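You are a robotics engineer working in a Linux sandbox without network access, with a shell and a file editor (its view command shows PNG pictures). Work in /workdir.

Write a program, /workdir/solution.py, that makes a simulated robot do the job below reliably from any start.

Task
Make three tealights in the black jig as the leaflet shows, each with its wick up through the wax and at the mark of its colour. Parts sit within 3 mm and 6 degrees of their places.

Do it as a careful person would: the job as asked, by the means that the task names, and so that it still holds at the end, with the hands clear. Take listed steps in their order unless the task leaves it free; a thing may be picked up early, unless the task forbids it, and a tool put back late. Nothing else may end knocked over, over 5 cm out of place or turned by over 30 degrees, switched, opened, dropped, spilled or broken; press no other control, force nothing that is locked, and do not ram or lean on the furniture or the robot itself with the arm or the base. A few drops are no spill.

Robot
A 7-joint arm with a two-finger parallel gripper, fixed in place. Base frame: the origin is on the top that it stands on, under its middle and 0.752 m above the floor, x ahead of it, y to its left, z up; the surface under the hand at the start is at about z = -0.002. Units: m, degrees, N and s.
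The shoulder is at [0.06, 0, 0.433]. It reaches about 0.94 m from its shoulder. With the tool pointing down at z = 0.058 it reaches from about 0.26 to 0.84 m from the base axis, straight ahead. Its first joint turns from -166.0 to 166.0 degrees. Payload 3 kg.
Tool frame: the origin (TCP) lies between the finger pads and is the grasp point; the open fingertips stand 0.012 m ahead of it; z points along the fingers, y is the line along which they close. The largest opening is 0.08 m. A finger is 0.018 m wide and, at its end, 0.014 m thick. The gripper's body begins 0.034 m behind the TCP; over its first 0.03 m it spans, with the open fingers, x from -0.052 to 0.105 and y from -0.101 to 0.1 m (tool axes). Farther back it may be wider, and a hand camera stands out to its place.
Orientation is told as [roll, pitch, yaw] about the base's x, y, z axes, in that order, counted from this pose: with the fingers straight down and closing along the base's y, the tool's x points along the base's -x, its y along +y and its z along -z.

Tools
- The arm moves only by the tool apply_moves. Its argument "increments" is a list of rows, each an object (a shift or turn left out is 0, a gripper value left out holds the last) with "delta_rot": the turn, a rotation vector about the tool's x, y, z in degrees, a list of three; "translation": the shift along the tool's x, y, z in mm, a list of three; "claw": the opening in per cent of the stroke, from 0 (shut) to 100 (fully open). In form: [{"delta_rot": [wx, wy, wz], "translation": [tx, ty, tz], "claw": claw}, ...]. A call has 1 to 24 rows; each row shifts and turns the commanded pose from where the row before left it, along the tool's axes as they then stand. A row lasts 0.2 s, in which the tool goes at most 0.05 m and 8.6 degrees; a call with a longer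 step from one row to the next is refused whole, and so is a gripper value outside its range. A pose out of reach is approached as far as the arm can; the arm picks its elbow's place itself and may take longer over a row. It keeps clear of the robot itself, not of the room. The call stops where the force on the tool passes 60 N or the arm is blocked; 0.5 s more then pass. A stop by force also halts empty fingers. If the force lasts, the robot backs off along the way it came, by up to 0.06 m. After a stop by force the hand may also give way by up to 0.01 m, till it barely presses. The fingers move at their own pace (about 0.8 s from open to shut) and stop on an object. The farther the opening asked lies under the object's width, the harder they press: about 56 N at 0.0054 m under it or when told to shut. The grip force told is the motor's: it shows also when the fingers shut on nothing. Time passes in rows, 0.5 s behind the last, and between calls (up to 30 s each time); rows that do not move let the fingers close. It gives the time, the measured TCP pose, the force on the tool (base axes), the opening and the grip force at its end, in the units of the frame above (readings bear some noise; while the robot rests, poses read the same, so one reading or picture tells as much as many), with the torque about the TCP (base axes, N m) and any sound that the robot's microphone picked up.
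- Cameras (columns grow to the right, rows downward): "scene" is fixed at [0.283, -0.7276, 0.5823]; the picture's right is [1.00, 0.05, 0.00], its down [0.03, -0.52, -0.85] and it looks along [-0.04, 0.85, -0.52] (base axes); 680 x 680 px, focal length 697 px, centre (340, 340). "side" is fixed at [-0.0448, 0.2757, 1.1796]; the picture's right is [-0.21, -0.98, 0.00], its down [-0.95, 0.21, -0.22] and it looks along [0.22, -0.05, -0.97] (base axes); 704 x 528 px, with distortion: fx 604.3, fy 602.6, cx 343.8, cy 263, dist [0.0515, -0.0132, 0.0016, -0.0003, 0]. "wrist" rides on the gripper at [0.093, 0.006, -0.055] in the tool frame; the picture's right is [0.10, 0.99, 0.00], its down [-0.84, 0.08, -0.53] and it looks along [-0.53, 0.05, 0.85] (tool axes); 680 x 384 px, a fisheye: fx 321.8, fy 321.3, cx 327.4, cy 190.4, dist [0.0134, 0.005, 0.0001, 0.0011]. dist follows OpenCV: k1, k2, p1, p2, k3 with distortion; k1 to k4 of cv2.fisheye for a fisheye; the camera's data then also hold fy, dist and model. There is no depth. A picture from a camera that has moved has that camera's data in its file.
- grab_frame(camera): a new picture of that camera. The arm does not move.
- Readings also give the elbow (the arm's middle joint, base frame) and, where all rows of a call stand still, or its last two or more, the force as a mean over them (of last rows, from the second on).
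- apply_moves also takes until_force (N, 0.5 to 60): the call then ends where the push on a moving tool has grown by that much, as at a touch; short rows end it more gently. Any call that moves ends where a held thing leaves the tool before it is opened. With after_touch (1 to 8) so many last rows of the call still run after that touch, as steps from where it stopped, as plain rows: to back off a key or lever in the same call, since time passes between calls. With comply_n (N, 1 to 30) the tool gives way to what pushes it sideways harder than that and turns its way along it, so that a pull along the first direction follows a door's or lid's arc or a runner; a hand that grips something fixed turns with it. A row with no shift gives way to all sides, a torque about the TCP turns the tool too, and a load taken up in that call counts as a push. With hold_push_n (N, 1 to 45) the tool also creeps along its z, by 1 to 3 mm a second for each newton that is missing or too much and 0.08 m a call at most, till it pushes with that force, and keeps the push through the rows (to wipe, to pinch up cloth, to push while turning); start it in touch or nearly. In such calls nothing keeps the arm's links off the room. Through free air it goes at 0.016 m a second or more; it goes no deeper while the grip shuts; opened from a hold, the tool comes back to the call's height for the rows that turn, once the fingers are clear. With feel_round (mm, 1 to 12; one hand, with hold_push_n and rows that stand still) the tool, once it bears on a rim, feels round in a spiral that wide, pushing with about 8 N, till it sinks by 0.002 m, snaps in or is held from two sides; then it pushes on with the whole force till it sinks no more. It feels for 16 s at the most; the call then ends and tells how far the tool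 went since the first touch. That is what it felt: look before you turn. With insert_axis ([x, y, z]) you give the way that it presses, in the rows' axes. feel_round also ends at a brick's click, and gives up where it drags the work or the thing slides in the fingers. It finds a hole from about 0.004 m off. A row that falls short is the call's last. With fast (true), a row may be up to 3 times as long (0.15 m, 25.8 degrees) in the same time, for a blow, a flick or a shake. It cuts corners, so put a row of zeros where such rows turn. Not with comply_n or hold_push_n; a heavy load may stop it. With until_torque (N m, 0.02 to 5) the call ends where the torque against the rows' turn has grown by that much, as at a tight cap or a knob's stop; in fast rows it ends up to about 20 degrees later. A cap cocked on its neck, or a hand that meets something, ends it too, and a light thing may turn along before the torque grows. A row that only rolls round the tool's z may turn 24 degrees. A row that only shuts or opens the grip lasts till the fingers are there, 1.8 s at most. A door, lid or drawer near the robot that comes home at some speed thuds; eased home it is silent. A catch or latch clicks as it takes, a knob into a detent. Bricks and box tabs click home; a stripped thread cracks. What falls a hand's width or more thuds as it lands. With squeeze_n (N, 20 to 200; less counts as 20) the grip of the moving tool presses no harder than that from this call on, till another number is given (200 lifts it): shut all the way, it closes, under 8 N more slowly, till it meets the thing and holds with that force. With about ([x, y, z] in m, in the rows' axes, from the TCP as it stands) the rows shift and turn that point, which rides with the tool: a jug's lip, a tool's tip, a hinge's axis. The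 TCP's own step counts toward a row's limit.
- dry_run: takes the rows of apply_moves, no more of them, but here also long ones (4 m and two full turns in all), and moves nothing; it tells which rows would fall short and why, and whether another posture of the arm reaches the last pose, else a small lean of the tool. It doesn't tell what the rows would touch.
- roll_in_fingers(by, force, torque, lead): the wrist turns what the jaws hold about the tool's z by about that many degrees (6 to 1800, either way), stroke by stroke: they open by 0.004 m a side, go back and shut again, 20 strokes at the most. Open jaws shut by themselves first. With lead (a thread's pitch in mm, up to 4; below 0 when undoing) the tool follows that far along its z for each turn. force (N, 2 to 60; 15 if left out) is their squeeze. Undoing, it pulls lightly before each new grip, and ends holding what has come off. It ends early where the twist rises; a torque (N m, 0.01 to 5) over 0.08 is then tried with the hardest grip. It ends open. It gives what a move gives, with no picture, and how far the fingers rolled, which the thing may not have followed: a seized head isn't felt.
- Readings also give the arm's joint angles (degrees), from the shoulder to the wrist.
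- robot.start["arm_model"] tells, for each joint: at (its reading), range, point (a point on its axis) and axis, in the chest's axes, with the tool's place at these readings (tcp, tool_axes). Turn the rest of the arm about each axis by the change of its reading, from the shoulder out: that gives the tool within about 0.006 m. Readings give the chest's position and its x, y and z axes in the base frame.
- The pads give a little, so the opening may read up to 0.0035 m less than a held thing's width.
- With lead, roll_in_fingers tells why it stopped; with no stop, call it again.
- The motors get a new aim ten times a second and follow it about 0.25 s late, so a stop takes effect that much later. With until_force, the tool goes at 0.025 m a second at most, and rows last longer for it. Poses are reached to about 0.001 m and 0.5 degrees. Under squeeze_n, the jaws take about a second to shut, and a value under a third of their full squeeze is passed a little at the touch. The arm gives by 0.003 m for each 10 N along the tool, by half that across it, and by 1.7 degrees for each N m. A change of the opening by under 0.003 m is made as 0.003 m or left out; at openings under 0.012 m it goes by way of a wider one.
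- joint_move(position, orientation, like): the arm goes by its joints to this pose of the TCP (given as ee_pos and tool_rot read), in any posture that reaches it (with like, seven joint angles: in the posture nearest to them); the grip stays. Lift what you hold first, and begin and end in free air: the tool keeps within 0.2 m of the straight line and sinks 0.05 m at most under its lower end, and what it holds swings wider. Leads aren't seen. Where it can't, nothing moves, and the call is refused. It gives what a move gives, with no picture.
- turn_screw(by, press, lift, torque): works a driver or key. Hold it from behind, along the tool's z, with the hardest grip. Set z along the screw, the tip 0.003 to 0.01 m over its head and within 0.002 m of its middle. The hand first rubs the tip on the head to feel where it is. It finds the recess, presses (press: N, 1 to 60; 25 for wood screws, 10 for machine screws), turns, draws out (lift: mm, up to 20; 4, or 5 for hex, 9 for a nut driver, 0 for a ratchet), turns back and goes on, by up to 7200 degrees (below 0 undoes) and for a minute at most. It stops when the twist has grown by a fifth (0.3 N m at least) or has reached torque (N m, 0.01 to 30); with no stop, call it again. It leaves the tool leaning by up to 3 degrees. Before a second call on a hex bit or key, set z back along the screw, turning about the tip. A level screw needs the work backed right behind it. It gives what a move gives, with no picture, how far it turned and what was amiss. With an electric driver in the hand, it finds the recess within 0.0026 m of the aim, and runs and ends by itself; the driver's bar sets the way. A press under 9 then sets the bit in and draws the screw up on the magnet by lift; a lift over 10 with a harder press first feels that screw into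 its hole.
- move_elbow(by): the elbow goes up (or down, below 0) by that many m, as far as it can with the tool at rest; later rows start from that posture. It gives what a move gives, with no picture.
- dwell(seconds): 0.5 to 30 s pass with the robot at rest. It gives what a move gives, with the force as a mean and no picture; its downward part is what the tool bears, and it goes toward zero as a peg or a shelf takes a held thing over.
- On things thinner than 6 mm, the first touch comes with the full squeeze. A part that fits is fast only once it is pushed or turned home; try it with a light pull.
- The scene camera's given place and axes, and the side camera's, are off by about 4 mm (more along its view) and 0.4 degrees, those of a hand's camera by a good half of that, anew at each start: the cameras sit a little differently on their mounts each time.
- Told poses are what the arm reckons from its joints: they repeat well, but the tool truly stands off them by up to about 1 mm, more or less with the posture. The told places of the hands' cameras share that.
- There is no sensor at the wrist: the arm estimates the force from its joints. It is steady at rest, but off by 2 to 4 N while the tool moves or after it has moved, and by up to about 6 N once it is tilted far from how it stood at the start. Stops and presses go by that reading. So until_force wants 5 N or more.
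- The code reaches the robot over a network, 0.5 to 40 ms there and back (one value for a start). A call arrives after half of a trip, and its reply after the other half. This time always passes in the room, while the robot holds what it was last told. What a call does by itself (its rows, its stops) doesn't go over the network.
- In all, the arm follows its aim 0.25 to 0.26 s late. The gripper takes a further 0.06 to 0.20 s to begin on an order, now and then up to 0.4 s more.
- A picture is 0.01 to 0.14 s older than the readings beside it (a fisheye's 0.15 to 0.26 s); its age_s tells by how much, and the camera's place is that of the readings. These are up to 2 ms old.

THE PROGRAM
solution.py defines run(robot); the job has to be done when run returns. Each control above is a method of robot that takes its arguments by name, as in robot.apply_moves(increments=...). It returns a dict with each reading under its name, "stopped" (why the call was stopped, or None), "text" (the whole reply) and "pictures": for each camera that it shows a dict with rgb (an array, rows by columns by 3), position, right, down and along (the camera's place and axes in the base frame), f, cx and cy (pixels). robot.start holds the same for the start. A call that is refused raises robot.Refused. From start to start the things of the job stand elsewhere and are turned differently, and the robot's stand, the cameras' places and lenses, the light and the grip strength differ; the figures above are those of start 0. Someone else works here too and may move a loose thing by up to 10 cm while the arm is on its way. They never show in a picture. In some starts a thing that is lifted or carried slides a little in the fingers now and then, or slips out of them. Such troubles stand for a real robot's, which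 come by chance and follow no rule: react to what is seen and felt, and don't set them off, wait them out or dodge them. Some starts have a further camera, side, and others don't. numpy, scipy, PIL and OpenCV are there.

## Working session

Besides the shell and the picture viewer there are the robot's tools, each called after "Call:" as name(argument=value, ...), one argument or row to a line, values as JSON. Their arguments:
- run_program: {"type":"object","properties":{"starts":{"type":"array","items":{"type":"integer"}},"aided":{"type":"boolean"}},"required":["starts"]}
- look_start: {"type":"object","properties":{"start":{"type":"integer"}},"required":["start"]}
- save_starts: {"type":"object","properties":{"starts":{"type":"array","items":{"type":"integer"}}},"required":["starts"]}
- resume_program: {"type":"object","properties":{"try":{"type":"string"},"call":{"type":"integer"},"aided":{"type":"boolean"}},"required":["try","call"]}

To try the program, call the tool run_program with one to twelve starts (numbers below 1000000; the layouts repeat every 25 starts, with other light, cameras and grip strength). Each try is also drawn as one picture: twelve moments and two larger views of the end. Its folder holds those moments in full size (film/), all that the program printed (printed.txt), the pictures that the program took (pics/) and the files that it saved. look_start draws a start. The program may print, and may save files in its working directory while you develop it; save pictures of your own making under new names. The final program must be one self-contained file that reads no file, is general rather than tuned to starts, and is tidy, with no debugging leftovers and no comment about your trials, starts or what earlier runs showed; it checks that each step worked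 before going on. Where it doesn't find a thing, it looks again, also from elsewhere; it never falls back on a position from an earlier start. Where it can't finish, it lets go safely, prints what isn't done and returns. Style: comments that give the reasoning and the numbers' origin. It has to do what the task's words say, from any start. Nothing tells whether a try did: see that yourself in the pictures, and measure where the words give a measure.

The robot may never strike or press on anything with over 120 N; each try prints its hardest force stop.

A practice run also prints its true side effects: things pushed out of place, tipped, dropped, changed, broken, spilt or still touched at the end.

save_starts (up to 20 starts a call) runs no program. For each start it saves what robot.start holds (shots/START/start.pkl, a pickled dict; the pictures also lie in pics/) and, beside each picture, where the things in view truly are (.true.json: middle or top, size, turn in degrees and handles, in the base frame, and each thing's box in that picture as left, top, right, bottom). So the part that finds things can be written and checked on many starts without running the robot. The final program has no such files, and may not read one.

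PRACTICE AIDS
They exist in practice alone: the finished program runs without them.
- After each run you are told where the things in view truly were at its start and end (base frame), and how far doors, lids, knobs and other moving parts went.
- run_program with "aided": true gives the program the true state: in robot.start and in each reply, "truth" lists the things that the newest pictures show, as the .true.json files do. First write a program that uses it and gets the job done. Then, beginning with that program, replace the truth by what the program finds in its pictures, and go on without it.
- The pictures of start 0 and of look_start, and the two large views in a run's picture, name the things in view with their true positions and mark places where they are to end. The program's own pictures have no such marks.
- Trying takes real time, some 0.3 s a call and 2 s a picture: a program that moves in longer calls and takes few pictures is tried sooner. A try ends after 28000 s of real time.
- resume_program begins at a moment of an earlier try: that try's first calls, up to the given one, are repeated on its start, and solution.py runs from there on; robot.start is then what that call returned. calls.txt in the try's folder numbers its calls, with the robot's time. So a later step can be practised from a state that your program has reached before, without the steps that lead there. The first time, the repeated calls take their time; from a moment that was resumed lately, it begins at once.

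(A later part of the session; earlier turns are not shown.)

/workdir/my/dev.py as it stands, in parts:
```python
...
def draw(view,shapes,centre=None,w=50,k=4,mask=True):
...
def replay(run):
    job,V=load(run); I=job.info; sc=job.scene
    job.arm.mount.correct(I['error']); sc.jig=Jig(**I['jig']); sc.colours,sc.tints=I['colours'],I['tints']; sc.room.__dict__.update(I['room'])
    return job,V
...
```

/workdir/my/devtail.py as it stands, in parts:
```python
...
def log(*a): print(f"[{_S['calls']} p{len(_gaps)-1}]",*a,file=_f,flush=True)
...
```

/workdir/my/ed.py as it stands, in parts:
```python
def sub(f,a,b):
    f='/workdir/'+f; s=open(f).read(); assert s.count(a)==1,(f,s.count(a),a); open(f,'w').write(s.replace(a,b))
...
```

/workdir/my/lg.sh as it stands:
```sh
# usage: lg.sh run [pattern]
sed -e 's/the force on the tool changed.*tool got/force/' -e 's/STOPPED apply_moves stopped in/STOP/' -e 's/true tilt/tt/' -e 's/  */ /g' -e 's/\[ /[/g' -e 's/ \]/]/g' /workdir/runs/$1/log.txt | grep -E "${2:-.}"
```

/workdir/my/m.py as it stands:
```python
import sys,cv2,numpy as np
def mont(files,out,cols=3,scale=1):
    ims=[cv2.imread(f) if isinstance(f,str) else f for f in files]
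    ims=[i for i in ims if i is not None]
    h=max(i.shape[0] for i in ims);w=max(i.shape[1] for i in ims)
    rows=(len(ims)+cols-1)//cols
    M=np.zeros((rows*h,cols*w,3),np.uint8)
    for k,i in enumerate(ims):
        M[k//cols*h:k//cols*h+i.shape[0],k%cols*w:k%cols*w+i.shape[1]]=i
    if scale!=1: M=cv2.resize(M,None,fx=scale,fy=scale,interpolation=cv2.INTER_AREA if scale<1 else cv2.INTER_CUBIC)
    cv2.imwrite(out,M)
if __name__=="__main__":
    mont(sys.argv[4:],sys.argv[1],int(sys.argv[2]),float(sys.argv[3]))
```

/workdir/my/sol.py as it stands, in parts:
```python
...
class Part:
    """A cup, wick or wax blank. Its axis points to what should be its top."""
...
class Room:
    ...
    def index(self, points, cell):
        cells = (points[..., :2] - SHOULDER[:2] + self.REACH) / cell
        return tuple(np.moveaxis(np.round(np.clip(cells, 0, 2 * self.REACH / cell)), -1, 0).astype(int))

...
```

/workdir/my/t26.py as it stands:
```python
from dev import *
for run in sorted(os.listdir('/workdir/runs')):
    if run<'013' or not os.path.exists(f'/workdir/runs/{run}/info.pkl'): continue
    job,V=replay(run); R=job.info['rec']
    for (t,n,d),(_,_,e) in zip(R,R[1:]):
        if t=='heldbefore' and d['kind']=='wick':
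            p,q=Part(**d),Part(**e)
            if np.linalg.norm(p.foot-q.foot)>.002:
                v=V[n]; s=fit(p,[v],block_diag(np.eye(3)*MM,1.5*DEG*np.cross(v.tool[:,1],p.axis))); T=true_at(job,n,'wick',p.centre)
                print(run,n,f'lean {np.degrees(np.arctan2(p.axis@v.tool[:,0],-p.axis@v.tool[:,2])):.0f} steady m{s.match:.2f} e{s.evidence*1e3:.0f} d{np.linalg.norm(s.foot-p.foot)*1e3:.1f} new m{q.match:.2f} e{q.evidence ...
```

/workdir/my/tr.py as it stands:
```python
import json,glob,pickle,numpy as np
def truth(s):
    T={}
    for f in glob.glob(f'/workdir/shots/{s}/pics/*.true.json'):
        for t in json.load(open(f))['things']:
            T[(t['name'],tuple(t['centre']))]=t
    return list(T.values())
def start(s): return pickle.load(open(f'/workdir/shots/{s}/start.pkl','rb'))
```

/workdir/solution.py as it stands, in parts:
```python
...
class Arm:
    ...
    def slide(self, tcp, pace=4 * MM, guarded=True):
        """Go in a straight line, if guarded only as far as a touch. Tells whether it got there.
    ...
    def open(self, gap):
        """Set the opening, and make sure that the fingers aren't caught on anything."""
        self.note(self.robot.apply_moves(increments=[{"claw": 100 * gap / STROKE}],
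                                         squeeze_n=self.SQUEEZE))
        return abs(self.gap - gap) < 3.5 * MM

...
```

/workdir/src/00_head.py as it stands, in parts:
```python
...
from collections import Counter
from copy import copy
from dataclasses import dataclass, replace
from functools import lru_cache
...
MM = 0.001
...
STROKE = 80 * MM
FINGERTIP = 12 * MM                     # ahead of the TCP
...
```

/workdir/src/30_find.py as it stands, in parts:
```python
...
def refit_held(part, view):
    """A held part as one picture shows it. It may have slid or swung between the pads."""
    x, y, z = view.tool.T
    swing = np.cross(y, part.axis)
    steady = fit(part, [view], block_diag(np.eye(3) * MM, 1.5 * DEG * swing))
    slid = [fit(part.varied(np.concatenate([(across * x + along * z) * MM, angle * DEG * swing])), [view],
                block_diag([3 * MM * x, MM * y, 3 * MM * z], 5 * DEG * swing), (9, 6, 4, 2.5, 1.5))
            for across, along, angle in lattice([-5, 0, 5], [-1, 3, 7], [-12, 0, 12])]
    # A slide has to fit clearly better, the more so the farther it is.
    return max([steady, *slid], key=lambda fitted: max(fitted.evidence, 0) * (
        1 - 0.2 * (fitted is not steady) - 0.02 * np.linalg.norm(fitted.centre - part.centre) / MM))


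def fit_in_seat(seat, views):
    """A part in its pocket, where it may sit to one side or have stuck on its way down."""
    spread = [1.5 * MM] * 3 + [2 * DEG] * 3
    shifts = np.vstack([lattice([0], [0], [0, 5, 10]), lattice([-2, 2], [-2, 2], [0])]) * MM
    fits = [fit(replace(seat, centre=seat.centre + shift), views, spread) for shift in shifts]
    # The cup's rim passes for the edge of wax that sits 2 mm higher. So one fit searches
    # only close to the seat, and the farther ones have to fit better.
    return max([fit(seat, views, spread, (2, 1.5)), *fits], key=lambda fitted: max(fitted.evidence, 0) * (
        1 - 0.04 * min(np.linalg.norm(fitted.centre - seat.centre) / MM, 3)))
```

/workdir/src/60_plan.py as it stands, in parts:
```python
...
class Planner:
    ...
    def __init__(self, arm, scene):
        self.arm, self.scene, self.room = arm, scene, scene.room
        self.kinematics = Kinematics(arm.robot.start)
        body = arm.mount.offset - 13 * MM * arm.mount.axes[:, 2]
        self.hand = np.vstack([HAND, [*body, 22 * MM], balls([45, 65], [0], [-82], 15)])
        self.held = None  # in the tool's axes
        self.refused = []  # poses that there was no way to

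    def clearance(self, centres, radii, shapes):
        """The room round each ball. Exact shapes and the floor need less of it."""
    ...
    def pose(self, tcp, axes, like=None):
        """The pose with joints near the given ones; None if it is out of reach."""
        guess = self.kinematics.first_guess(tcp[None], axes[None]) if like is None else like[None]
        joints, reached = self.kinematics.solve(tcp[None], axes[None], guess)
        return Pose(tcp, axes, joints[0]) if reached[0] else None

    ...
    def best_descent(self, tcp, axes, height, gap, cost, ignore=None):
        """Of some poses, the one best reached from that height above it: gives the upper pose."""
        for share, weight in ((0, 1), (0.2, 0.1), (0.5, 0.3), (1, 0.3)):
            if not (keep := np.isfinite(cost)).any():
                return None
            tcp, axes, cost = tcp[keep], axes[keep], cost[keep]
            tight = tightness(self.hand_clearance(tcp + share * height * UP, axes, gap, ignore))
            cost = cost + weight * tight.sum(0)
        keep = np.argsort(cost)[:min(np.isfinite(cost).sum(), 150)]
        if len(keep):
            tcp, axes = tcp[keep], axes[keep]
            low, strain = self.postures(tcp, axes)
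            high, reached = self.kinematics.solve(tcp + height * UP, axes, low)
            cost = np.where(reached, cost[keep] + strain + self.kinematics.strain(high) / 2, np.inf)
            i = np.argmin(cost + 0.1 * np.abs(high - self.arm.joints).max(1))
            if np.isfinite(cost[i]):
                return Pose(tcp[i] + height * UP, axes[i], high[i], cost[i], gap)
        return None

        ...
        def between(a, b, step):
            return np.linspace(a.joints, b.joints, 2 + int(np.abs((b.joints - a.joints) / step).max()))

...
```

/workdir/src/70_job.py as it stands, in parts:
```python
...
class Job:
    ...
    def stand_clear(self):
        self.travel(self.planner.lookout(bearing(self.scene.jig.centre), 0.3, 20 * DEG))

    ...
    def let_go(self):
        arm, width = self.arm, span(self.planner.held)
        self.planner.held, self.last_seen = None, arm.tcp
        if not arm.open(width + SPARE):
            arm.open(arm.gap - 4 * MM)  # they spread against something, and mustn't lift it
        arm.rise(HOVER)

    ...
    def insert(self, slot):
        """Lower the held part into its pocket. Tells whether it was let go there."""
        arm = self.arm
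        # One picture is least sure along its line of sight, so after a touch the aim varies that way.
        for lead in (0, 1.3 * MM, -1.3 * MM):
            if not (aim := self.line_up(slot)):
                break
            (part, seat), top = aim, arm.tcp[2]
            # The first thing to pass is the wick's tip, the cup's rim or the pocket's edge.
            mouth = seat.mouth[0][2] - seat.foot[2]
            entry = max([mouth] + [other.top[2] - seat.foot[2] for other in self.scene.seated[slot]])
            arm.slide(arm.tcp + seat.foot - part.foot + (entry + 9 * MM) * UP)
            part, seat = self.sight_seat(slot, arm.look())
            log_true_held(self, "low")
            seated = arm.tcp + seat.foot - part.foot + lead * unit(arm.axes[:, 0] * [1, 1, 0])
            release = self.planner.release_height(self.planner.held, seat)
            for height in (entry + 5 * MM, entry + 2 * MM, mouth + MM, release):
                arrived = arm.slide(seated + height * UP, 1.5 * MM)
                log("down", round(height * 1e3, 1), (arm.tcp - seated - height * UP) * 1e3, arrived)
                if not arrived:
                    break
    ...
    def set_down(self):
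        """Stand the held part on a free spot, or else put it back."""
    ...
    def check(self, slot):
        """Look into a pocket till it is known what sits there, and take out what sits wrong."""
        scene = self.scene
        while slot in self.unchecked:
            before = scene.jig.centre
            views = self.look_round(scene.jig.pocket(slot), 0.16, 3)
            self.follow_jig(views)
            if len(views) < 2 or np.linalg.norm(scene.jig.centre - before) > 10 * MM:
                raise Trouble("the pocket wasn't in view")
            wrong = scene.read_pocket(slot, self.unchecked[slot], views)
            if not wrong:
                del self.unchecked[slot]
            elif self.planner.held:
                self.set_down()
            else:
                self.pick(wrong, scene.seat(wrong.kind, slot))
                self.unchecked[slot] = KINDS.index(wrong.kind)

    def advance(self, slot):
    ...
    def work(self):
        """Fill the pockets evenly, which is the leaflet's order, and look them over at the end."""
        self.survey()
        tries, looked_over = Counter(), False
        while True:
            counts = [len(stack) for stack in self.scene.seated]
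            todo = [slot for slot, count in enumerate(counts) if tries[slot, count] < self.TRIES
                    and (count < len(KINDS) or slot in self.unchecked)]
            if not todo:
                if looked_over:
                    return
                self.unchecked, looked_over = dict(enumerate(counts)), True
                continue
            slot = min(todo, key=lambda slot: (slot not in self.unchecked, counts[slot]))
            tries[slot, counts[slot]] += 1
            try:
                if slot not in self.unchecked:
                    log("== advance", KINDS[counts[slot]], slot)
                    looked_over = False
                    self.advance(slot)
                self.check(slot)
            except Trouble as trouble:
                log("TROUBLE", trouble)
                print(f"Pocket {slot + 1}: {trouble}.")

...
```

```bash
cd /workdir/my && sleep 3 && timeout 500 python3 t26.py | cut -c1-150; cat ed.py
```

```text
013_start1 88 lean 8 steady m0.20 e16 d0.2 new m0.56 e18 d2.6 [1, 2]
013_start13 77 lean 0 steady m0.64 e30 d0.7 new m0.76 e30 d2.5 [1, 1]
013_start20 79 lean 7 steady m0.40 e25 d0.1 new m0.68 e21 d2.2 [1, 2]
013_start6 89 lean 8 steady m0.06 e15 d0.1 new m0.49 e14 d7.8 [1, 7]
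013_start6 98 lean 8 steady m0.09 e13 d0.0 new m0.50 e15 d10.6 [2, 8]
013_start6 107 lean 8 steady m0.26 e16 d0.1 new m0.48 e13 d10.8 [2, 8]
018_start19 145 lean 30 steady m0.54 e7 d0.2 new m0.64 e9 d2.6 [1, 4]
018_start8 147 lean 80 steady m0.53 e3 d0.4 new m0.68 e5 d7.2 [1, 4]
018_start8 155 lean 80 steady m0.48 e3 d0.7 new m0.67 e5 d6.5 [2, 3]
019_start14 116 lean -38 steady m0.65 e17 d0.5 new m0.74 e23 d3.9 [1, 3]
019_start5 93 lean 75 steady m0.53 e3 d0.4 new m0.50 e5 d13.0 [1, 8]
020_start23 84 lean -89 steady m0.04 e3 d0.1 new m0.85 e28 d2.7 [5, 5]
020_start23 100 lean 80 steady m0.53 e3 d0.9 new m0.64 e4 d5.4 [2, 5]
020_start5 189 lean -45 steady m0.40 e5 d0.9 new m0.66 e13 d2.4 [1, 1]
020_start5 228 lean 54 steady m0.21 e1 d0.4 new m0.76 e24 d3.2 [2, 1]
020_start8 143 lean -5 steady m0.26 e4 d0.8 new m0.89 e34 d3.0 [3, 1]
020_start8 180 lean -47 steady m0.58 e11 d2.2 new m0.69 e17 d5.7 [4, 1]
022_start106 88 lean 7 steady m0.55 e16 d0.3 new m0.67 e25 d4.0 [1, 3]
023_start116 102 lean 38 steady m0.30 e1 d0.4 new m0.52 e11 d10.8 None
023_start116 111 lean 37 steady m0.44 e3 d0.3 new m0.56 e12 d12.1 None
023_start116 120 lean 38 steady m0.20 e-0 d0.0 new m0.58 e13 d11.1 None
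023_start116 129 lean 37 steady m0.44 e3 d0.3 new m0.54 e12 d10.6 None
023_start116 138 lean 37 steady m0.64 e6 d0.1 new m0.65 e18 d11.6 None
023_start116 147 lean 38 steady m0.60 e6 d0.2 new m0.65 e17 d11.3 None
023_start116 156 lean 37 steady m0.32 e1 d0.1 new m0.00 e14 d10.3 None
023_start116 165 lean 37 steady m0.22 e0 d0.2 new m0.65 e18 d10.6 None
023_start116 174 lean 37 steady m0.67 e7 d0.2 new m0.62 e15 d10.8 None
023_start116 183 lean 37 steady m0.54 e4 d0.1 new m0.60 e13 d10.3 None
def sub(f,a,b):
    f='/workdir/'+f; s=open(f).read(); assert s.count(a)==1,(f,s.count(a),a); open(f,'w').write(s.replace(a,b))
def between(f,a,b,new):
    f='/workdir/'+f; s=open(f).read(); i=s.index(a); j=s.index(b,i+1) if b else len(s); open(f,'w').write(s[:i]+new+s[j:])
```

```bash
cd /workdir/my && cat > e1.py <<'EOF'
from ed import *
between('src/30_find.py','    # A slide has to fit clearly better, the more','\n\ndef fit_in_seat','''
    def merit(fitted):
        """A slide has to fit clearly better, the more so the farther it is."""
        way = np.linalg.norm(fitted.centre - part.centre)
        return max(fitted.evidence, 0) * (1 - 0.2 * (fitted is not steady) - 0.02 * way / MM) - way

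    return max([steady, *slid], key=merit)
''')
sub('src/60_plan.py','''        self.held = None  # in the tool's axes
        self.refused = []  # poses that there was no way to
''','''        self.held = None   # in the tool's axes
        self.refused = []  # poses that there was no way to
        self.whim = 0.0    # chance's share in the costs, so that vain tries aren't repeated alike
''')
sub('src/60_plan.py','''gives the upper pose."""
''','''gives the upper pose."""
        cost = cost + self.whim * (np.random.random(len(cost)) + np.random.random())
''')
sub('src/70_job.py','''            tries[slot, counts[slot]] += 1
''','''            self.planner.whim = 0.2 * max(tries[slot, counts[slot]] - 2, 0)
            tries[slot, counts[slot]] += 1
''')
sub('src/70_job.py','''        if self.planner.held:
            self.set_down()
        if self.scene.jig:
            self.stand_clear()
        self.arm.open(STROKE)
''','''        arm = self.arm
        if self.planner.held:
            with suppress(Trouble):
                self.set_down()
        if self.planner.held:  # no way to a free spot: lower it where it is till it touches
            arm.slide(np.array([*arm.tcp[:2], self.scene.room.table + FINGERTIP]))
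            self.let_go()
        if self.scene.jig:
            self.stand_clear()
        arm.open(STROKE)
''')
sub('src/00_head.py','from copy import copy\n','from contextlib import suppress\nfrom copy import copy\n')
EOF
python3 e1.py && cd .. && cat > build.sh <<'EOF'
cd /workdir
if [ "$1" = final ]; then cat src/*.py | grep -vE '^\s*log(_[a-z_]+)?\(' | sed -e :a -e '/^\n*$/{$d;N;ba' -e '}' > solution.py
else cat src/*.py my/devtail.py > solution.py; fi
python3 -m py_compile solution.py
EOF
sh build.sh && sed -n '/^def refit_held/,/^def fit_in_seat/p' solution.py
```

```text
def refit_held(part, view):
    """A held part as one picture shows it. It may have slid or swung between the pads."""
    x, y, z = view.tool.T
    swing = np.cross(y, part.axis)
    steady = fit(part, [view], block_diag(np.eye(3) * MM, 1.5 * DEG * swing))
    slid = [fit(part.varied(np.concatenate([(across * x + along * z) * MM, angle * DEG * swing])), [view],
                block_diag([3 * MM * x, MM * y, 3 * MM * z], 5 * DEG * swing), (9, 6, 4, 2.5, 1.5))
            for across, along, angle in lattice([-5, 0, 5], [-1, 3, 7], [-12, 0, 12])]

    def merit(fitted):
        """A slide has to fit clearly better, the more so the farther it is."""
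        way = np.linalg.norm(fitted.centre - part.centre)
        return max(fitted.evidence, 0) * (1 - 0.2 * (fitted is not steady) - 0.02 * way / MM) - way

    return max([steady, *slid], key=merit)


def fit_in_seat(seat, views):
```

Call:
run_program(
  starts=[116,113,120,100,105,108,114,123,201,202,203,204],
)

```text
start 116: the program ran to its end; ended at 557 s after 418 calls; force stops 0; side effects: none; picture: runs/024_start116/film.png
truly, at the start (base frame, m): wicking jig middle [0.183, -0.221, 0.008], turned 133.0 degrees; steel candle cup middle [0.352, 0.06, 0.019], turned -81.0 degrees; waxed wick middle [0.27, 0.063, 0.016], turned 82.0 degrees; red wax blank middle [-0.082, -0.312, 0.017], turned -169.0 degrees; steel candle cup middle [0.146, -0.337, 0.019], turned 102.0 degrees; waxed wick middle [0.477, 0.039, 0.026], turned -158.0 degrees; yellow wax blank middle [0.562, -0.042, 0.017], turned -77.0 degrees; steel candle cup middle [0.404, -0.049, 0.019], turned -87.0 degrees; waxed wick middle [0.428, -0.132, 0.026], turned -87.0 degrees; green wax blank middle [-0.06, -0.445, 0.017], turned -112.0 degrees; cup and wick board middle [0.459, -0.015, 0.002], turned -139.0 degrees; yellow t-shirt middle [0.461, -0.347, 0.042], its own corners (two of the hem, then the upper outer ends) [[0.425, -0.247, -0.002], [0.433, -0.282, -0.002], [0.366, -0.303, 0.027], [0.377, -0.295, 0.0]], the middle of its top edge [0.485, -0.405, 0.075], 12% lying open; mould half middle [0.766, -0.13, 0.047], turned 157.0 degrees
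truly, at the end (base frame, m): wicking jig middle [0.183, -0.221, 0.008], turned 133.0 degrees; steel candle cup middle [0.225, -0.276, 0.023], turned 161.0 degrees; waxed wick middle [0.13, -0.176, 0.032], turned -6.0 degrees; red wax blank middle [0.225, -0.276, 0.023], turned -137.0 degrees; steel candle cup middle [0.178, -0.226, 0.023], turned 102.0 degrees; waxed wick middle [0.225, -0.275, 0.032], turned 110.0 degrees; yellow wax blank middle [0.178, -0.227, 0.023], turned -152.0 degrees; steel candle cup middle [0.13, -0.177, 0.023], turned -146.0 degrees; waxed wick middle [0.178, -0.227, 0.032], turned -135.0 degrees; green wax blank middle [0.13, -0.176, 0.023], turned -82.0 degrees; yellow t-shirt middle [0.461, -0.347, 0.042], its own corners (two of the hem, then the upper outer ends) [[0.425, -0.247, -0.002], [0.433, -0.282, -0.002], [0.366, -0.303, 0.027], [0.377, -0.295, 0.0]], the middle of its top edge [0.485, -0.405, 0.075], 12% lying open; tealight leaflet middle [0.136, -0.623, 0.129], turned -135.0 degrees; wax blank board middle [-0.007, -0.348, 0.002], turned -130.0 degrees
All three tealights are made.

start 113: the program ran to its end; ended at 625 s after 451 calls; force stops 0; side effects: none; picture: runs/024_start113/film.png
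truly, at the start (base frame, m): wicking jig middle [0.467, 0.112, 0.005], turned 90.0 degrees; steel candle cup middle [0.632, 0.384, 0.004], turned -64.0 degrees; waxed wick middle [0.565, 0.303, 0.012], turned 178.0 degrees; red wax blank middle [0.764, 0.121, 0.013], turned -8.0 degrees; steel candle cup middle [0.257, -0.056, 0.015], turned 19.0 degrees; waxed wick middle [0.769, 0.251, 0.023], turned -59.0 degrees; yellow wax blank middle [0.353, -0.22, 0.013], turned 176.0 degrees; steel candle cup middle [0.787, 0.351, 0.015], turned 21.0 degrees; waxed wick middle [0.697, 0.174, 0.023], turned 55.0 degrees; green wax blank middle [0.352, -0.064, 0.013], turned -107.0 degrees; tealight leaflet middle [0.445, -0.344, 0.124], turned -139.0 degrees; wax blank board middle [0.307, -0.102, -0.003], turned -133.0 degrees; mould half middle [0.65, 0.05, 0.044], turned -18.0 degrees; yellow t-shirt middle [0.754, -0.076, 0.037], its own corners (two of the hem, then the upper outer ends) [[0.723, 0.025, -0.007], [0.729, -0.01, -0.007], [0.661, -0.028, 0.022], [0.672, -0.021, -0.005]], the middle of its top edge [0.776, -0.135, 0.07], 12% lying open
truly, at the end (base frame, m): wicking jig middle [0.467, 0.112, 0.005], turned 90.0 degrees; steel candle cup middle [0.458, 0.184, 0.02], turned 72.0 degrees; waxed wick middle [0.458, 0.184, 0.029], turned -93.0 degrees; red wax blank middle [0.459, 0.038, 0.021], turned -174.0 degrees; steel candle cup middle [0.459, 0.038, 0.02], turned 73.0 degrees; waxed wick middle [0.459, 0.038, 0.029], turned 15.0 degrees; yellow wax blank middle [0.458, 0.112, 0.021], turned 42.0 degrees; steel candle cup middle [0.458, 0.112, 0.02], turned -172.0 degrees; waxed wick middle [0.458, 0.112, 0.029], turned -124.0 degrees; green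 wax blank middle [0.458, 0.185, 0.021], turned 29.0 degrees; mould half middle [0.65, 0.05, 0.044], turned -18.0 degrees; wax blank board middle [0.307, -0.102, -0.003], turned -133.0 degrees
All three tealights are made.

start 120: the program ran to its end; ended at 575 s after 430 calls; force stops 0; side effects: none; picture: runs/024_start120/film.png
truly, at the start (base frame, m): wicking jig middle [0.299, 0.349, 0.002], turned 3.0 degrees; steel candle cup middle [0.215, 0.019, 0.012], turned 99.0 degrees; waxed wick middle [0.101, 0.548, 0.009], turned -40.0 degrees; red wax blank middle [0.352, 0.774, 0.011], turned 98.0 degrees; steel candle cup middle [0.34, 0.573, 0.002], turned -167.0 degrees; waxed wick middle [0.23, 0.767, 0.02], turned 125.0 degrees; yellow wax blank middle [0.171, 0.718, 0.011], turned 56.0 degrees; steel candle cup middle [0.361, 0.135, 0.012], turned -160.0 degrees; waxed wick middle [0.283, 0.706, 0.02], turned -69.0 degrees; green wax blank middle [0.211, 0.197, 0.011], turned 69.0 degrees; yellow t-shirt middle [0.519, 0.465, 0.036], its own corners (two of the hem, then the upper outer ends) [[0.42, 0.503, -0.008], [0.452, 0.486, -0.008], [0.423, 0.422, 0.021], [0.424, 0.435, -0.006]], the middle of its top edge [0.578, 0.445, 0.069], 12% lying open; wax blank board middle [0.262, 0.106, -0.004], turned -88.0 degrees; mould half middle [0.456, 0.639, 0.043], turned -46.0 degrees; cup and wick board middle [0.218, 0.72, -0.004], turned -108.0 degrees
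truly, at the end (base frame, m): wicking jig middle [0.299, 0.349, 0.002], turned 2.0 degrees; steel candle cup middle [0.364, 0.359, 0.016], turned -33.0 degrees; red wax blank middle [0.234, 0.354, 0.017], turned -21.0 degrees; steel candle cup middle [0.234, 0.354, 0.016], turned -57.0 degrees; waxed wick middle [0.234, 0.354, 0.025], turned 34.0 degrees; yellow wax blank middle [0.3, 0.356, 0.017], turned -35.0 degrees; steel candle cup middle [0.299, 0.356, 0.016], turned -100.0 degrees; green wax blank middle [0.364, 0.359, 0.017], turned -115.0 degrees; wax blank board middle [0.262, 0.106, -0.004], turned -88.0 degrees; yellow t-shirt middle [0.519, 0.465, 0.036], its own corners (two of the hem, then the upper outer ends) [[0.42, 0.503, -0.008], [0.452, 0.486, -0.008], [0.423, 0.422, 0.021], [0.424, 0.435, -0.006]], the middle of its top edge [0.578, 0.445, 0.069], 12% lying open; tealight leaflet middle [0.531, 0.084, 0.123], turned -88.0 degrees
All three tealights are made.

start 100: the program ran to its end; ended at 1321 s after 835 calls; force stops 0; side effects: none; picture: runs/024_start100/film.png
truly, at the start (base frame, m): wicking jig middle [0.264, 0.207, 0.011], turned 163.0 degrees; steel candle cup middle [0.251, 0.623, 0.021], turned 148.0 degrees; waxed wick middle [0.133, 0.401, 0.019], turned 68.0 degrees; red wax blank middle [0.391, 0.435, 0.019], turned -86.0 degrees; steel candle cup middle [0.437, -0.058, 0.021], turned -163.0 degrees; waxed wick middle [0.296, 0.585, 0.029], turned 73.0 degrees; yellow wax blank middle [0.225, -0.101, 0.019], turned -10.0 degrees; steel candle cup middle [0.323, -0.194, 0.021], turned 44.0 degrees; waxed wick middle [0.382, 0.487, 0.029], turned -120.0 degrees; green wax blank middle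 [0.391, 0.652, 0.019], turned -132.0 degrees; yellow t-shirt middle [0.57, 0.302, 0.043], its own corners (two of the hem, then the upper outer ends) [[0.472, 0.341, -0.001], [0.503, 0.324, -0.001], [0.474, 0.26, 0.028], [0.475, 0.274, 0.001]], the middle of its top edge [0.629, 0.282, 0.076], 12% lying open; tealight leaflet middle [0.581, -0.1, 0.13], turned -87.0 degrees; wax blank board middle [0.312, -0.077, 0.003], turned -84.0 degrees
truly, at the end (base frame, m): wicking jig middle [0.264, 0.207, 0.011], turned 163.0 degrees; steel candle cup middle [0.333, 0.177, 0.026], turned 62.0 degrees; waxed wick middle [0.262, 0.2, 0.037], turned -142.0 degrees; red wax blank middle [0.391, 0.435, 0.019], turned -86.0 degrees; steel candle cup middle [0.261, 0.199, 0.026], turned 76.0 degrees; waxed wick middle [0.456, 0.297, 0.002], turned 144.0 degrees; yellow wax blank middle [0.225, -0.101, 0.019], turned -10.0 degrees; steel candle cup middle [0.19, 0.221, 0.026], turned 104.0 degrees; waxed wick middle [0.334, 0.178, 0.037], turned 30.0 degrees; green wax blank middle [0.391, 0.652, 0.019], turned -132.0 degrees; yellow t-shirt middle [0.57, 0.302, 0.044], its own corners (two of the hem, then the upper outer ends) [[0.472, 0.341, -0.001], [0.503, 0.324, -0.001], [0.474, 0.26, 0.028], [0.475, 0.274, 0.001]], the middle of its top edge [0.629, 0.282, 0.077], 12% lying open; cup and wick board middle [0.314, 0.537, 0.003], turned -86.0 degrees; mould half middle [0.601, 0.663, 0.05], turned 106.0 degrees
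Pocket 2: the wick slipped out of the fingers.
Pocket 3: there is no room to grip the wick.
Pocket 3: there is no room to grip the wick.
Pocket 3: there is no room to grip the wick.
Pocket 3: no wick was found that can be gripped.
Pocket 3: there is no room to grip the wick.
Pocket 3: there is no room to grip the wick.
Pocket 3: there is no room to grip the wick.
Pocket 3: no wick was found that can be gripped.
Pocket 3: there is no room to grip the wick.
Pocket 3: there is no room to grip the wick.
CRASH e(slot)
    ~~~~~~~~~~~~^^^^^^
  File "solution.py", line 1930, in _a
    if _tries[k]>10: raise RuntimeError('dev abort')
                     ^^^^^^^^^^^^^^^^^^^^^^^^^^^^^^^
RuntimeError: dev abort

start 105: the program ran to its end; ended at 604 s after 435 calls; force stops 0; side effects: none; picture: runs/024_start105/film.png
truly, at the start (base frame, m): wicking jig middle [0.325, 0.226, 0.01], turned 154.0 degrees; steel candle cup middle [0.106, 0.547, 0.009], turned -35.0 degrees; waxed wick middle [0.159, 0.479, 0.028], turned 35.0 degrees; red wax blank middle [0.226, 0.054, 0.019], turned -116.0 degrees; steel candle cup middle [0.388, 0.635, 0.02], turned -93.0 degrees; waxed wick middle [0.319, 0.535, 0.028], turned -82.0 degrees; yellow wax blank middle [0.27, -0.08, 0.019], turned 48.0 degrees; steel candle cup middle [0.403, 0.008, 0.02], turned -66.0 degrees; waxed wick middle [0.391, 0.475, 0.028], turned -127.0 degrees; green wax blank middle [0.249, 0.67, 0.019], turned -141.0 degrees; cup and wick board middle [0.273, 0.577, 0.003], turned -90.0 degrees
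truly, at the end (base frame, m): wicking jig middle [0.325, 0.227, 0.01], turned 154.0 degrees; steel candle cup middle [0.321, 0.22, 0.023], turned 115.0 degrees; waxed wick middle [0.262, 0.248, 0.032], turned -159.0 degrees; red wax blank middle [0.381, 0.191, 0.024], turned -145.0 degrees; steel candle cup middle [0.262, 0.249, 0.023], turned 116.0 degrees; waxed wick middle [0.322, 0.221, 0.032], turned 36.0 degrees; yellow wax blank middle [0.321, 0.221, 0.024], turned 107.0 degrees; steel candle cup middle [0.381, 0.191, 0.023], turned 103.0 degrees; waxed wick middle [0.381, 0.192, 0.032], turned 68.0 degrees; green wax blank middle [0.262, 0.249, 0.024], turned 48.0 degrees; yellow t-shirt middle [0.558, 0.357, 0.043], its own corners (two of the hem, then the upper outer ends) [[0.457, 0.39, -0.001], [0.49, 0.375, -0.001], [0.465, 0.309, 0.028], [0.465, 0.322, 0.002]], the middle of its top edge [0.618, 0.34, 0.076], 12% lying open; tealight leaflet middle [0.585, 0.001, 0.13], turned -85.0 degrees; wax blank board middle [0.287, -0.015, 0.003], turned -85.0 degrees
All three tealights are made.

start 108: the program ran to its end; ended at 554 s after 416 calls; force stops 0; side effects: none; picture: runs/024_start108/film.png
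truly, at the start (base frame, m): wicking jig middle [0.363, -0.002, 0.004], turned -56.0 degrees; steel candle cup middle [0.582, 0.332, 0.015], turned 42.0 degrees; waxed wick middle [0.455, 0.249, 0.023], turned -110.0 degrees; red wax blank middle [0.274, -0.119, 0.013], turned -70.0 degrees; steel candle cup middle [0.728, 0.235, 0.015], turned -31.0 degrees; waxed wick middle [0.551, 0.253, 0.023], turned -154.0 degrees; yellow wax blank middle [0.566, 0.169, 0.013], turned -104.0 degrees; steel candle cup middle [0.267, -0.193, 0.015], turned -129.0 degrees; waxed wick middle [0.572, 0.209, 0.023], turned -39.0 degrees; green wax blank middle [0.183, -0.223, 0.013], turned 56.0 degrees; tealight leaflet middle [0.39, -0.457, 0.124], turned -128.0 degrees; yellow t-shirt middle [0.64, -0.143, 0.037], its own corners (two of the hem, then the upper outer ends) [[0.589, -0.05, -0.007], [0.602, -0.083, -0.007], [0.539, -0.114, 0.022], [0.549, -0.104, -0.005]], the middle of its top edge [0.672, -0.196, 0.07], 12% lying open; wax blank board middle [0.231, -0.234, -0.003], turned -133.0 degrees
truly, at the end (base frame, m): wicking jig middle [0.363, -0.002, 0.004], turned -56.0 degrees; steel candle cup middle [0.328, 0.063, 0.019], turned 84.0 degrees; waxed wick middle [0.37, 0.002, 0.029], turned -124.0 degrees; red wax blank middle [0.328, 0.063, 0.02], turned 19.0 degrees; steel candle cup middle [0.369, 0.002, 0.019], turned -162.0 degrees; waxed wick middle [0.41, -0.057, 0.029], turned 161.0 degrees; yellow wax blank middle [0.37, 0.002, 0.02], turned -58.0 degrees; steel candle cup middle [0.41, -0.057, 0.019], turned -98.0 degrees; waxed wick middle [0.328, 0.063, 0.029], turned 20.0 degrees; green wax blank middle [0.41, -0.057, 0.02], turned 135.0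 degrees; yellow t-shirt middle [0.64, -0.143, 0.037], its own corners (two of the hem, then the upper outer ends) [[0.589, -0.05, -0.007], [0.602, -0.083, -0.007], [0.539, -0.114, 0.022], [0.549, -0.104, -0.005]], the middle of its top edge [0.672, -0.196, 0.07], 12% lying open; cup and wick board middle [0.561, 0.218, -0.003], turned -131.0 degrees
Pocket 2: the cup has been moved.
All three tealights are made.

start 114: the program ran to its end; ended at 618 s after 444 calls; force stops 0; side effects: none; picture: runs/024_start114/film.png
truly, at the start (base frame, m): wicking jig middle [0.258, 0.126, 0.007], turned 154.0 degrees; steel candle cup middle [0.264, 0.36, 0.017], turned -9.0 degrees; waxed wick middle [0.188, 0.371, 0.014], turned -87.0 degrees; red wax blank middle [0.434, 0.5, 0.016], turned -55.0 degrees; steel candle cup middle [0.171, -0.204, 0.017], turned -97.0 degrees; waxed wick middle [0.382, 0.436, 0.026], turned 127.0 degrees; yellow wax blank middle [0.26, -0.097, 0.016], turned -17.0 degrees; steel candle cup middle [0.338, -0.213, 0.017], turned -49.0 degrees; waxed wick middle [0.416, 0.309, 0.026], turned -142.0 degrees; green wax blank middle [0.339, 0.463, 0.016], turned -2.0 degrees; cup and wick board middle [0.34, 0.406, -0.001], turned -91.0 degrees; mould half middle [0.068, 0.554, 0.044], turned 61.0 degrees; mould half middle [0.627, 0.356, 0.044], turned 46.0 degrees
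truly, at the end (base frame, m): wicking jig middle [0.258, 0.126, 0.007], turned 154.0 degrees; steel candle cup middle [0.32, 0.087, 0.022], turned -113.0 degrees; waxed wick middle [0.254, 0.118, 0.032], turned -114.0 degrees; red wax blank middle [0.321, 0.087, 0.023], turned -143.0 degrees; steel candle cup middle [0.187, 0.15, 0.022], turned -22.0 degrees; waxed wick middle [0.187, 0.15, 0.032], turned 112.0 degrees; yellow wax blank middle [0.254, 0.118, 0.023], turned 60.0 degrees; steel candle cup middle [0.254, 0.118, 0.022], turned 136.0 degrees; waxed wick middle [0.32, 0.087, 0.032], turned 70.0 degrees; green wax blank middle [0.187, 0.15, 0.023], turned -47.0 degrees; yellow t-shirt middle [0.58, 0.133, 0.039], its own corners (two of the hem, then the upper outer ends) [[0.487, 0.186, -0.005], [0.516, 0.165, -0.005], [0.479, 0.105, 0.024], [0.482, 0.119, -0.003]], the middle of its top edge [0.635, 0.105, 0.072], 12% lying open; cup and wick board middle [0.34, 0.406, -0.001], turned -91.0 degrees; mould half middle [0.627, 0.356, 0.044], turned 46.0 degrees
All three tealights are made.

start 123: the program ran to its end; ended at 784 s after 599 calls; force stops 0; side effects: none; picture: runs/024_start123/film.png
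truly, at the start (base frame, m): wicking jig middle [0.322, -0.108, 0.009], turned 118.0 degrees; steel candle cup middle [0.174, -0.249, 0.019], turned 8.0 degrees; waxed wick middle [0.32, 0.173, 0.027], turned -84.0 degrees; red wax blank middle [0.552, 0.204, 0.018], turned 165.0 degrees; steel candle cup middle [0.028, -0.331, 0.019], turned 96.0 degrees; waxed wick middle [0.431, 0.176, 0.027], turned 175.0 degrees; yellow wax blank middle [0.438, 0.27, 0.018], turned -91.0 degrees; steel candle cup middle [0.573, 0.151, 0.019], turned -152.0 degrees; waxed wick middle [0.548, -0.01, 0.016], turned -24.0 degrees; green wax blank middle [0.059, -0.215, 0.018], turned -110.0 degrees; yellow t-shirt middle [0.527, -0.232, 0.043], its own corners (two of the hem, then the upper outer ends) [[0.48, -0.137, -0.001], [0.492, -0.171, -0.001], [0.427, -0.199, 0.028], [0.437, -0.189, 0.001]], the middle of its top edge [0.557, -0.287, 0.076], 12% lying open; tealight leaflet middle [0.254, -0.546, 0.13], turned -130.0 degrees
truly, at the end (base frame, m): wicking jig middle [0.223, -0.12, 0.009], turned 113.0 degrees; steel candle cup middle [0.216, -0.123, 0.023], turned 22.0 degrees; waxed wick middle [0.216, -0.122, 0.032], turned -159.0 degrees; red wax blank middle [0.242, -0.182, 0.024], turned 91.0 degrees; steel candle cup middle [0.19, -0.062, 0.023], turned 173.0 degrees; waxed wick middle [0.243, -0.183, 0.032], turned 89.0 degrees; yellow wax blank middle [0.216, -0.122, 0.024], turned -167.0 degrees; steel candle cup middle [0.242, -0.183, 0.023], turned 105.0 degrees; waxed wick middle [0.19, -0.062, 0.032], turned -39.0 degrees; green wax blank middle [0.19, -0.062, 0.024], turned -33.0 degrees; yellow t-shirt middle [0.527, -0.232, 0.043], its own corners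 (two of the hem, then the upper outer ends) [[0.48, -0.137, -0.001], [0.492, -0.171, -0.001], [0.427, -0.199, 0.028], [0.437, -0.189, 0.001]], the middle of its top edge [0.557, -0.287, 0.076], 12% lying open; tealight leaflet middle [0.254, -0.546, 0.13], turned -130.0 degrees
All three tealights are made.

start 201: the program ran to its end; ended at 554 s after 419 calls; force stops 0; side effects: none; picture: runs/024_start201/film.png
truly, at the start (base frame, m): wicking jig middle [0.43, 0.297, 0.012], turned -30.0 degrees; steel candle cup middle [0.541, 0.449, 0.023], turned -154.0 degrees; waxed wick middle [0.506, 0.487, 0.02], turned -46.0 degrees; red wax blank middle [0.774, 0.362, 0.021], turned 104.0 degrees; steel candle cup middle [0.687, 0.558, 0.023], turned 7.0 degrees; waxed wick middle [0.687, 0.383, 0.031], turned 76.0 degrees; yellow wax blank middle [0.294, 0.065, 0.021], turned -1.0 degrees; steel candle cup middle [0.349, 0.127, 0.023], turned 86.0 degrees; waxed wick middle [0.658, 0.317, 0.031], turned -24.0 degrees; green wax blank middle [0.252, -0.061, 0.021], turned -91.0 degrees; tealight leaflet middle [0.484, -0.196, 0.132], turned -129.0 degrees; yellow t-shirt middle [0.738, 0.114, 0.045], its own corners (two of the hem, then the upper outer ends) [[0.689, 0.208, 0.001], [0.702, 0.175, 0.001], [0.638, 0.145, 0.03], [0.648, 0.154, 0.004]], the middle of its top edge [0.77, 0.061, 0.078], 12% lying open; wax blank board middle [0.326, 0.022, 0.005], turned -129.0 degrees
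truly, at the end (base frame, m): wicking jig middle [0.43, 0.297, 0.012], turned -30.0 degrees; steel candle cup middle [0.434, 0.304, 0.027], turned -140.0 degrees; waxed wick middle [0.434, 0.304, 0.036], turned -46.0 degrees; red wax blank middle [0.374, 0.339, 0.027], turned -16.0 degrees; steel candle cup middle [0.494, 0.269, 0.027], turned 172.0 degrees; waxed wick middle [0.494, 0.269, 0.036], turned -44.0 degrees; yellow wax blank middle [0.434, 0.304, 0.027], turned 30.0 degrees; steel candle cup middle [0.374, 0.339, 0.027], turned 146.0 degrees; waxed wick middle [0.375, 0.339, 0.036], turned 155.0 degrees; green wax blank middle [0.494, 0.269, 0.027], turned -45.0 degrees; mould half middle [0.193, 0.412, 0.05], turned 105.0 degrees; wax blank board middle [0.326, 0.022, 0.005], turned -129.0 degrees
All three tealights are made.

start 202: the program ran to its end; ended at 610 s after 439 calls; force stops 0; side effects: none; picture: runs/024_start202/film.png
truly, at the start (base frame, m): wicking jig middle [0.199, 0.465, 0.009], turned 34.0 degrees; steel candle cup middle [0.324, 0.21, 0.018], turned 26.0 degrees; waxed wick middle [0.109, 0.65, 0.026], turned -88.0 degrees; red wax blank middle [0.241, 0.683, 0.017], turned -45.0 degrees; steel candle cup middle [0.13, 0.817, 0.018], turned -86.0 degrees; waxed wick middle [0.243, 0.807, 0.026], turned -69.0 degrees; yellow wax blank middle [0.317, 0.288, 0.014], turned -7.0 degrees; steel candle cup middle [0.319, 0.581, 0.008], turned 96.0 degrees; waxed wick middle [0.304, 0.698, 0.026], turned 73.0 degrees; green wax blank middle [0.147, 0.269, 0.012], turned 94.0 degrees; mould half middle [-0.065, 0.649, 0.044], turned 28.0 degrees; cup and wick board middle [0.187, 0.716, 0.002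], turned -82.0 degrees
truly, at the end (base frame, m): wicking jig middle [0.2, 0.465, 0.009], turned 34.0 degrees; steel candle cup middle [0.14, 0.435, 0.022], turned 57.0 degrees; waxed wick middle [0.139, 0.434, 0.031], turned 32.0 degrees; red wax blank middle [0.139, 0.435, 0.023], turned -59.0 degrees; steel candle cup middle [0.251, 0.508, 0.022], turned 80.0 degrees; waxed wick middle [0.251, 0.508, 0.031], turned 132.0 degrees; yellow wax blank middle [0.195, 0.472, 0.023], turned 4.0 degrees; steel candle cup middle [0.195, 0.472, 0.022], turned -53.0 degrees; waxed wick middle [0.195, 0.472, 0.031], turned 11.0 degrees; green wax blank middle [0.251, 0.508, 0.023], turned 22.0 degrees; wax blank board middle [0.298, 0.147, 0.002], turned -88.0 degrees
Pocket 2: the cup has been moved.
Pocket 3: the wax has been moved.
All three tealights are made.

start 203: the program ran to its end; ended at 598 s after 430 calls; force stops 0; side effects: none; picture: runs/024_start203/film.png
truly, at the start (base frame, m): wicking jig middle [0.493, 0.163, 0.01], turned 174.0 degrees; steel candle cup middle [0.309, -0.138, 0.02], turned 7.0 degrees; waxed wick middle [0.586, 0.453, 0.028], turned 113.0 degrees; red wax blank middle [0.621, 0.339, 0.019], turned -137.0 degrees; steel candle cup middle [0.28, -0.014, 0.02], turned -170.0 degrees; waxed wick middle [0.742, 0.287, 0.028], turned 116.0 degrees; yellow wax blank middle [0.68, 0.25, 0.019], turned -108.0 degrees; steel candle cup middle [0.319, -0.07, 0.02], turned 5.0 degrees; waxed wick middle [0.734, 0.245, 0.028], turned -121.0 degrees; green wax blank middle [0.69, 0.503, 0.019], turned 97.0 degrees; yellow t-shirt middle [0.781, 0.02, 0.043], its own corners (two of the hem, then the upper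 outer ends) [[0.733, 0.114, -0.001], [0.745, 0.081, -0.001], [0.681, 0.051, 0.028], [0.691, 0.061, 0.001]], the middle of its top edge [0.812, -0.034, 0.076], 12% lying open; tealight leaflet middle [0.546, -0.241, 0.13], turned -129.0 degrees; wax blank board middle [0.301, -0.091, 0.003], turned -136.0 degrees; cup and wick board middle [0.72, 0.377, 0.003], turned -142.0 degrees
truly, at the end (base frame, m): wicking jig middle [0.493, 0.163, 0.01], turned 174.0 degrees; steel candle cup middle [0.425, 0.163, 0.023], turned -125.0 degrees; waxed wick middle [0.425, 0.162, 0.032], turned 173.0 degrees; red wax blank middle [0.558, 0.149, 0.024], turned 58.0 degrees; steel candle cup middle [0.558, 0.148, 0.023], turned 164.0 degrees; waxed wick middle [0.492, 0.156, 0.032], turned -80.0 degrees; yellow wax blank middle [0.492, 0.156, 0.024], turned 71.0 degrees; steel candle cup middle [0.492, 0.156, 0.023], turned -65.0 degrees; waxed wick middle [0.559, 0.149, 0.032], turned 148.0 degrees; green wax blank middle [0.425, 0.162, 0.024], turned -97.0 degrees; wax blank board middle [0.301, -0.091, 0.003], turned -136.0 degrees
Pocket 1: the cup has been moved.
All three tealights are made.

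start 204: the program ran to its end; ended at 611 s after 437 calls; force stops 0; side effects: none; picture: runs/024_start204/film.png
truly, at the start (base frame, m): wicking jig middle [0.267, -0.217, 0.009], turned -85.0 degrees; steel candle cup middle [-0.058, -0.302, 0.019], turned 20.0 degrees; waxed wick middle [0.331, 0.094, 0.027], turned -56.0 degrees; red wax blank middle [0.41, -0.071, 0.018], turned 128.0 degrees; steel candle cup middle [0.469, -0.13, 0.019], turned -99.0 degrees; waxed wick middle [0.405, 0.032, 0.027], turned -174.0 degrees; yellow wax blank middle [0.082, -0.289, 0.018], turned -18.0 degrees; steel candle cup middle [0.121, -0.353, 0.019], turned 106.0 degrees; waxed wick middle [0.405, -0.119, 0.027], turned -170.0 degrees; green wax blank middle [0.437, 0.123, 0.018], turned -174.0 degrees; cup and wick board middle [0.432, 0.015, 0.002], turned -134.0 degrees
truly, at the end (base frame, m): wicking jig middle [0.267, -0.217, 0.009], turned -85.0 degrees; steel candle cup middle [0.275, -0.216, 0.023], turned 157.0 degrees; red wax blank middle [0.269, -0.149, 0.023], turned 157.0 degrees; steel candle cup middle [0.269, -0.149, 0.023], turned -10.0 degrees; waxed wick middle [0.268, -0.149, 0.032], turned -175.0 degrees; yellow wax blank middle [0.274, -0.216, 0.023], turned 57.0 degrees; steel candle cup middle [0.281, -0.284, 0.023], turned -127.0 degrees; waxed wick middle [0.281, -0.284, 0.032], turned 100.0 degrees; green wax blank middle [0.281, -0.284, 0.023], turned -158.0 degrees; yellow t-shirt middle [0.44, -0.353, 0.042], its own corners (two of the hem, then the upper outer ends) [[0.405, -0.253, -0.002], [0.413, -0.288, -0.002], [0.345, -0.309, 0.027], [0.356, -0.301, 0.0]], the middle of its top edge [0.464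, -0.41, 0.075], 12% lying open
All three tealights are made.
```

```bash
cd /workdir && sh my/lg.sh 024_start100 'advance|held|insert pose|grip |stage|TROUBLE|STOP|SOUND|gap' | cut -c1-190 | sed -n 22,70p; cat my/t13.py
```

```text
[185 p66] held moved [0.1 0. -0.2] 0.3 cup [190.6 221. 82.6] tilt 0.3 m0.83 ev16 
[201 p70] == advance wick 0
[208 p73] grip wick [382.5 487.3 29.1] tilt 0.0 m0.83 ev54 
[208 p73] grip pose [382.5 487.3 95.6] [150. 0. 0.] [56. 40. 0. 116. 0. 24. -94.] cost 0.09
[215 p74] gap 1.2 2.787596176775111 [0.2 0. 0.7]
[217 p75] held moved [-0.3 0.2 -0.5] -0.3 wick [382.6 487.8 74.1] tilt 0.3 m0.89 ev42 
[217 p75] insert pose [333.6 177.8 113.9] [-60. 0.4 0.] [31. 18. 1. 165. 0. -3. 92.] cost 0.03
[221 p76] held moved [0.2 -0.1 0.1] 0.0 wick [333.7 178. 91.9] tilt 0.2 m0.69 ev29 
[227 p77] STOP row 18: force [-0.9, -0.4, 1.9]
[237 p80] == advance wick 1
[244 p83] grip wick [296.5 584.7 29.9] tilt 0.0 m0.84 ev54 
[244 p83] grip pose [296.3 584.1 97.4] [75. -7.5 0.] [67. 44. 1. 111. 1. 18. -8.] cost 0.24
[250 p84] gap 0.9 2.787596176775111 [-0.4 0. -0.5]
[252 p85] held moved [-0.2 0.1 -0.3] -0.1 wick [295.4 584.5 74.4] tilt 0.3 m0.51 ev28 
[252 p85] insert pose [261.7 200.6 113.9] [-135. -7.7 0.] [45. 15. -0. 168. -0. 5. -180.] cost 0.40
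[254 p85] STOPPED joint_move the held thing left the tool; the commanded pose is now the measured one [-0.6, -0.8, 0.3]
[254 p85] SOUND heard thud
[254 p85] TROUBLE the wick slipped out of the fingers
[260 p88] == advance wick 1
[281 p98] grip wick [133.1 401.7 19.] tilt 0.0 m0.73 ev44 
[281 p98] grip pose [132.9 401.1 86.5] [75. -7.5 0.] [82. 29. -2. 153. -0. -10. 6.] cost 0.24
[288 p99] gap 1.4 2.787596176775111 [-0. -0.1 1.1]
[290 p100] held moved [-0.3 0. -0.2] -0.2 wick [133. 402.1 64.1] tilt 0.2 m0.68 ev29 
[290 p100] insert pose [262.4 200.4 115.7] [-135. -7.4 -0.] [45. 14. -0. 168. -0. 5. -180.] cost 0.42
[293 p101] held moved [0.2 0.1 0.] -0.3 wick [261.8 200. 92.1] tilt 0.3 m0.86 ev42 
[308 p105] == advance wick 2
[316 p108] TROUBLE there is no room to grip the wick
[316 p108] == advance wick 2
[325 p111] TROUBLE there is no room to grip the wick
[325 p111] == advance wick 2
[333 p114] TROUBLE there is no room to grip the wick
[333 p114] == advance wick 2
[549 p183] TROUBLE no wick was found that can be gripped
[549 p183] == advance wick 2
[566 p186] TROUBLE there is no room to grip the wick
[566 p186] == advance wick 2
[575 p189] TROUBLE there is no room to grip the wick
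[575 p189] == advance wick 2
[583 p192] TROUBLE there is no room to grip the wick
[583 p192] == advance wick 2
[809 p264] TROUBLE no wick was found that can be gripped
[809 p264] == advance wick 2
[826 p267] TROUBLE there is no room to grip the wick
[826 p267] == advance wick 2
[835 p270] TROUBLE there is no room to grip the wick
[835 p270] == advance wick 2
 self.advance(slot)
from dev import *
job,V=replay('023_start116'); ims=[]
for N in (101,102,111,129):
    R=[Part(**d) for t,n,d in job.info['rec'] if n==N and t.startswith('held')]
    ims.append(np.vstack([cv2.resize(draw(V[N],[r],R[0].centre,60,5,k),(380,380),interpolation=cv2.INTER_AREA) for r,k in zip(R,(1,0))]))
cv2.imwrite('a.png',np.hstack(ims))
```

```bash
cd /workdir && sh my/lg.sh 024_start100 '^\[316' | cut -c1-190; cd my; cat > t13.py <<'EOF'
from dev import *
job,V=replay('024_start100'); ims=[]
R=[Part(**d) for t,n,d in job.info['rec'] if n==108 and d['kind']=='wick'][:1]
print(R)
for N in (106,107,108):
    ims.append(cv2.resize(draw(V[N],R,R[0].centre,130,3,0),(420,420),interpolation=cv2.INTER_AREA))
cv2.imwrite('a.png',np.hstack(ims))
room=job.scene.room
i,j=room.index(R[0].centre,room.CELL)
print((room.tops[i-8:i+9,j-8:j+9][::-1,::-1]*100).round().astype(int), room.table)
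EOF
python3 t13.py
```

```text
[316 p108] update [456.8 296. 2.4] 0.14 [106, 107, 108]
[316 p108] b115 red wax [391.6 437.5 19.] tilt 0.0 m0.82 ev93 
[316 p108] b29 wick [457.2 297.7 2.9] tilt 98.4 m0.68 ev43 
[316 p108] TROUBLE there is no room to grip the wick
[316 p108] == advance wick 2
[Part(kind='wick', centre=array([0.457, 0.298, 0.003]), axis=array([ 0.79 ,  0.596, -0.145]), scale=np.float64(1.072152375682735), colour='', mouth=(), match=np.float64(0.676261080640974), evidence=np.float64(0.04298304531081548))]
[[12 11  7  9  9 12 13 13 11 11 11 11 11 10 11 11 11]
 [11 11  7  9 10 12 13 12 12 12 11 11 11 11 10 11  8]
 [ 9 10 11 10  9 11 13 12 12 13 12 12 11 11 11 11  8]
 [ 8  9  8  8  8  8 13 13 13 12 12 11 10 10 11  8  8]
 [ 9  7  8  7  8  8 11 12 12 13 12  8 11  9  8  8  8]
 [ 4  6  7  7  2  8  9  9 10  8  7 10 11  8  7  8  8]
 [ 5  6  7  8  2  0  8  0  0  8  8  8  6  7  7  5  6]
 [ 6  5  5  4  4  0  9  0  0  0  0  4  3  6  6  4  3]
 [ 5  4  6  4  4  0  0  0  0  0  0  0  0  3  6  1  0]
 [ 2  2  1  3  4  4  0  0  0  0  0  0  0  1  0  0  0]
 [ 3  0  0  0  0  0  0  0  0  0  0  0  0  0  0  0  0]
 [ 0  0  0  0  0  0  0  0  0  0  0  0  0  0  0  0  0]
 [ 0  0  0  0  0  0  0  0  0  0  0  0  0  0  0  0  0]
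 [ 0  0  0  0  0  0  0  0  0  0  0  0  0  0  0  0  0]
 [ 0  0  0  0  0  0  0  0  0  0  0  0  0  0  0  0  0]
 [ 0  0  0  0  0  0  0  0  0  0  0  0  0  0  0  0  0]
 [ 0  0  0  0  0  0  0  0  0  0  0  0  0  0  0  0  0]] -0.0030754902306284713
```

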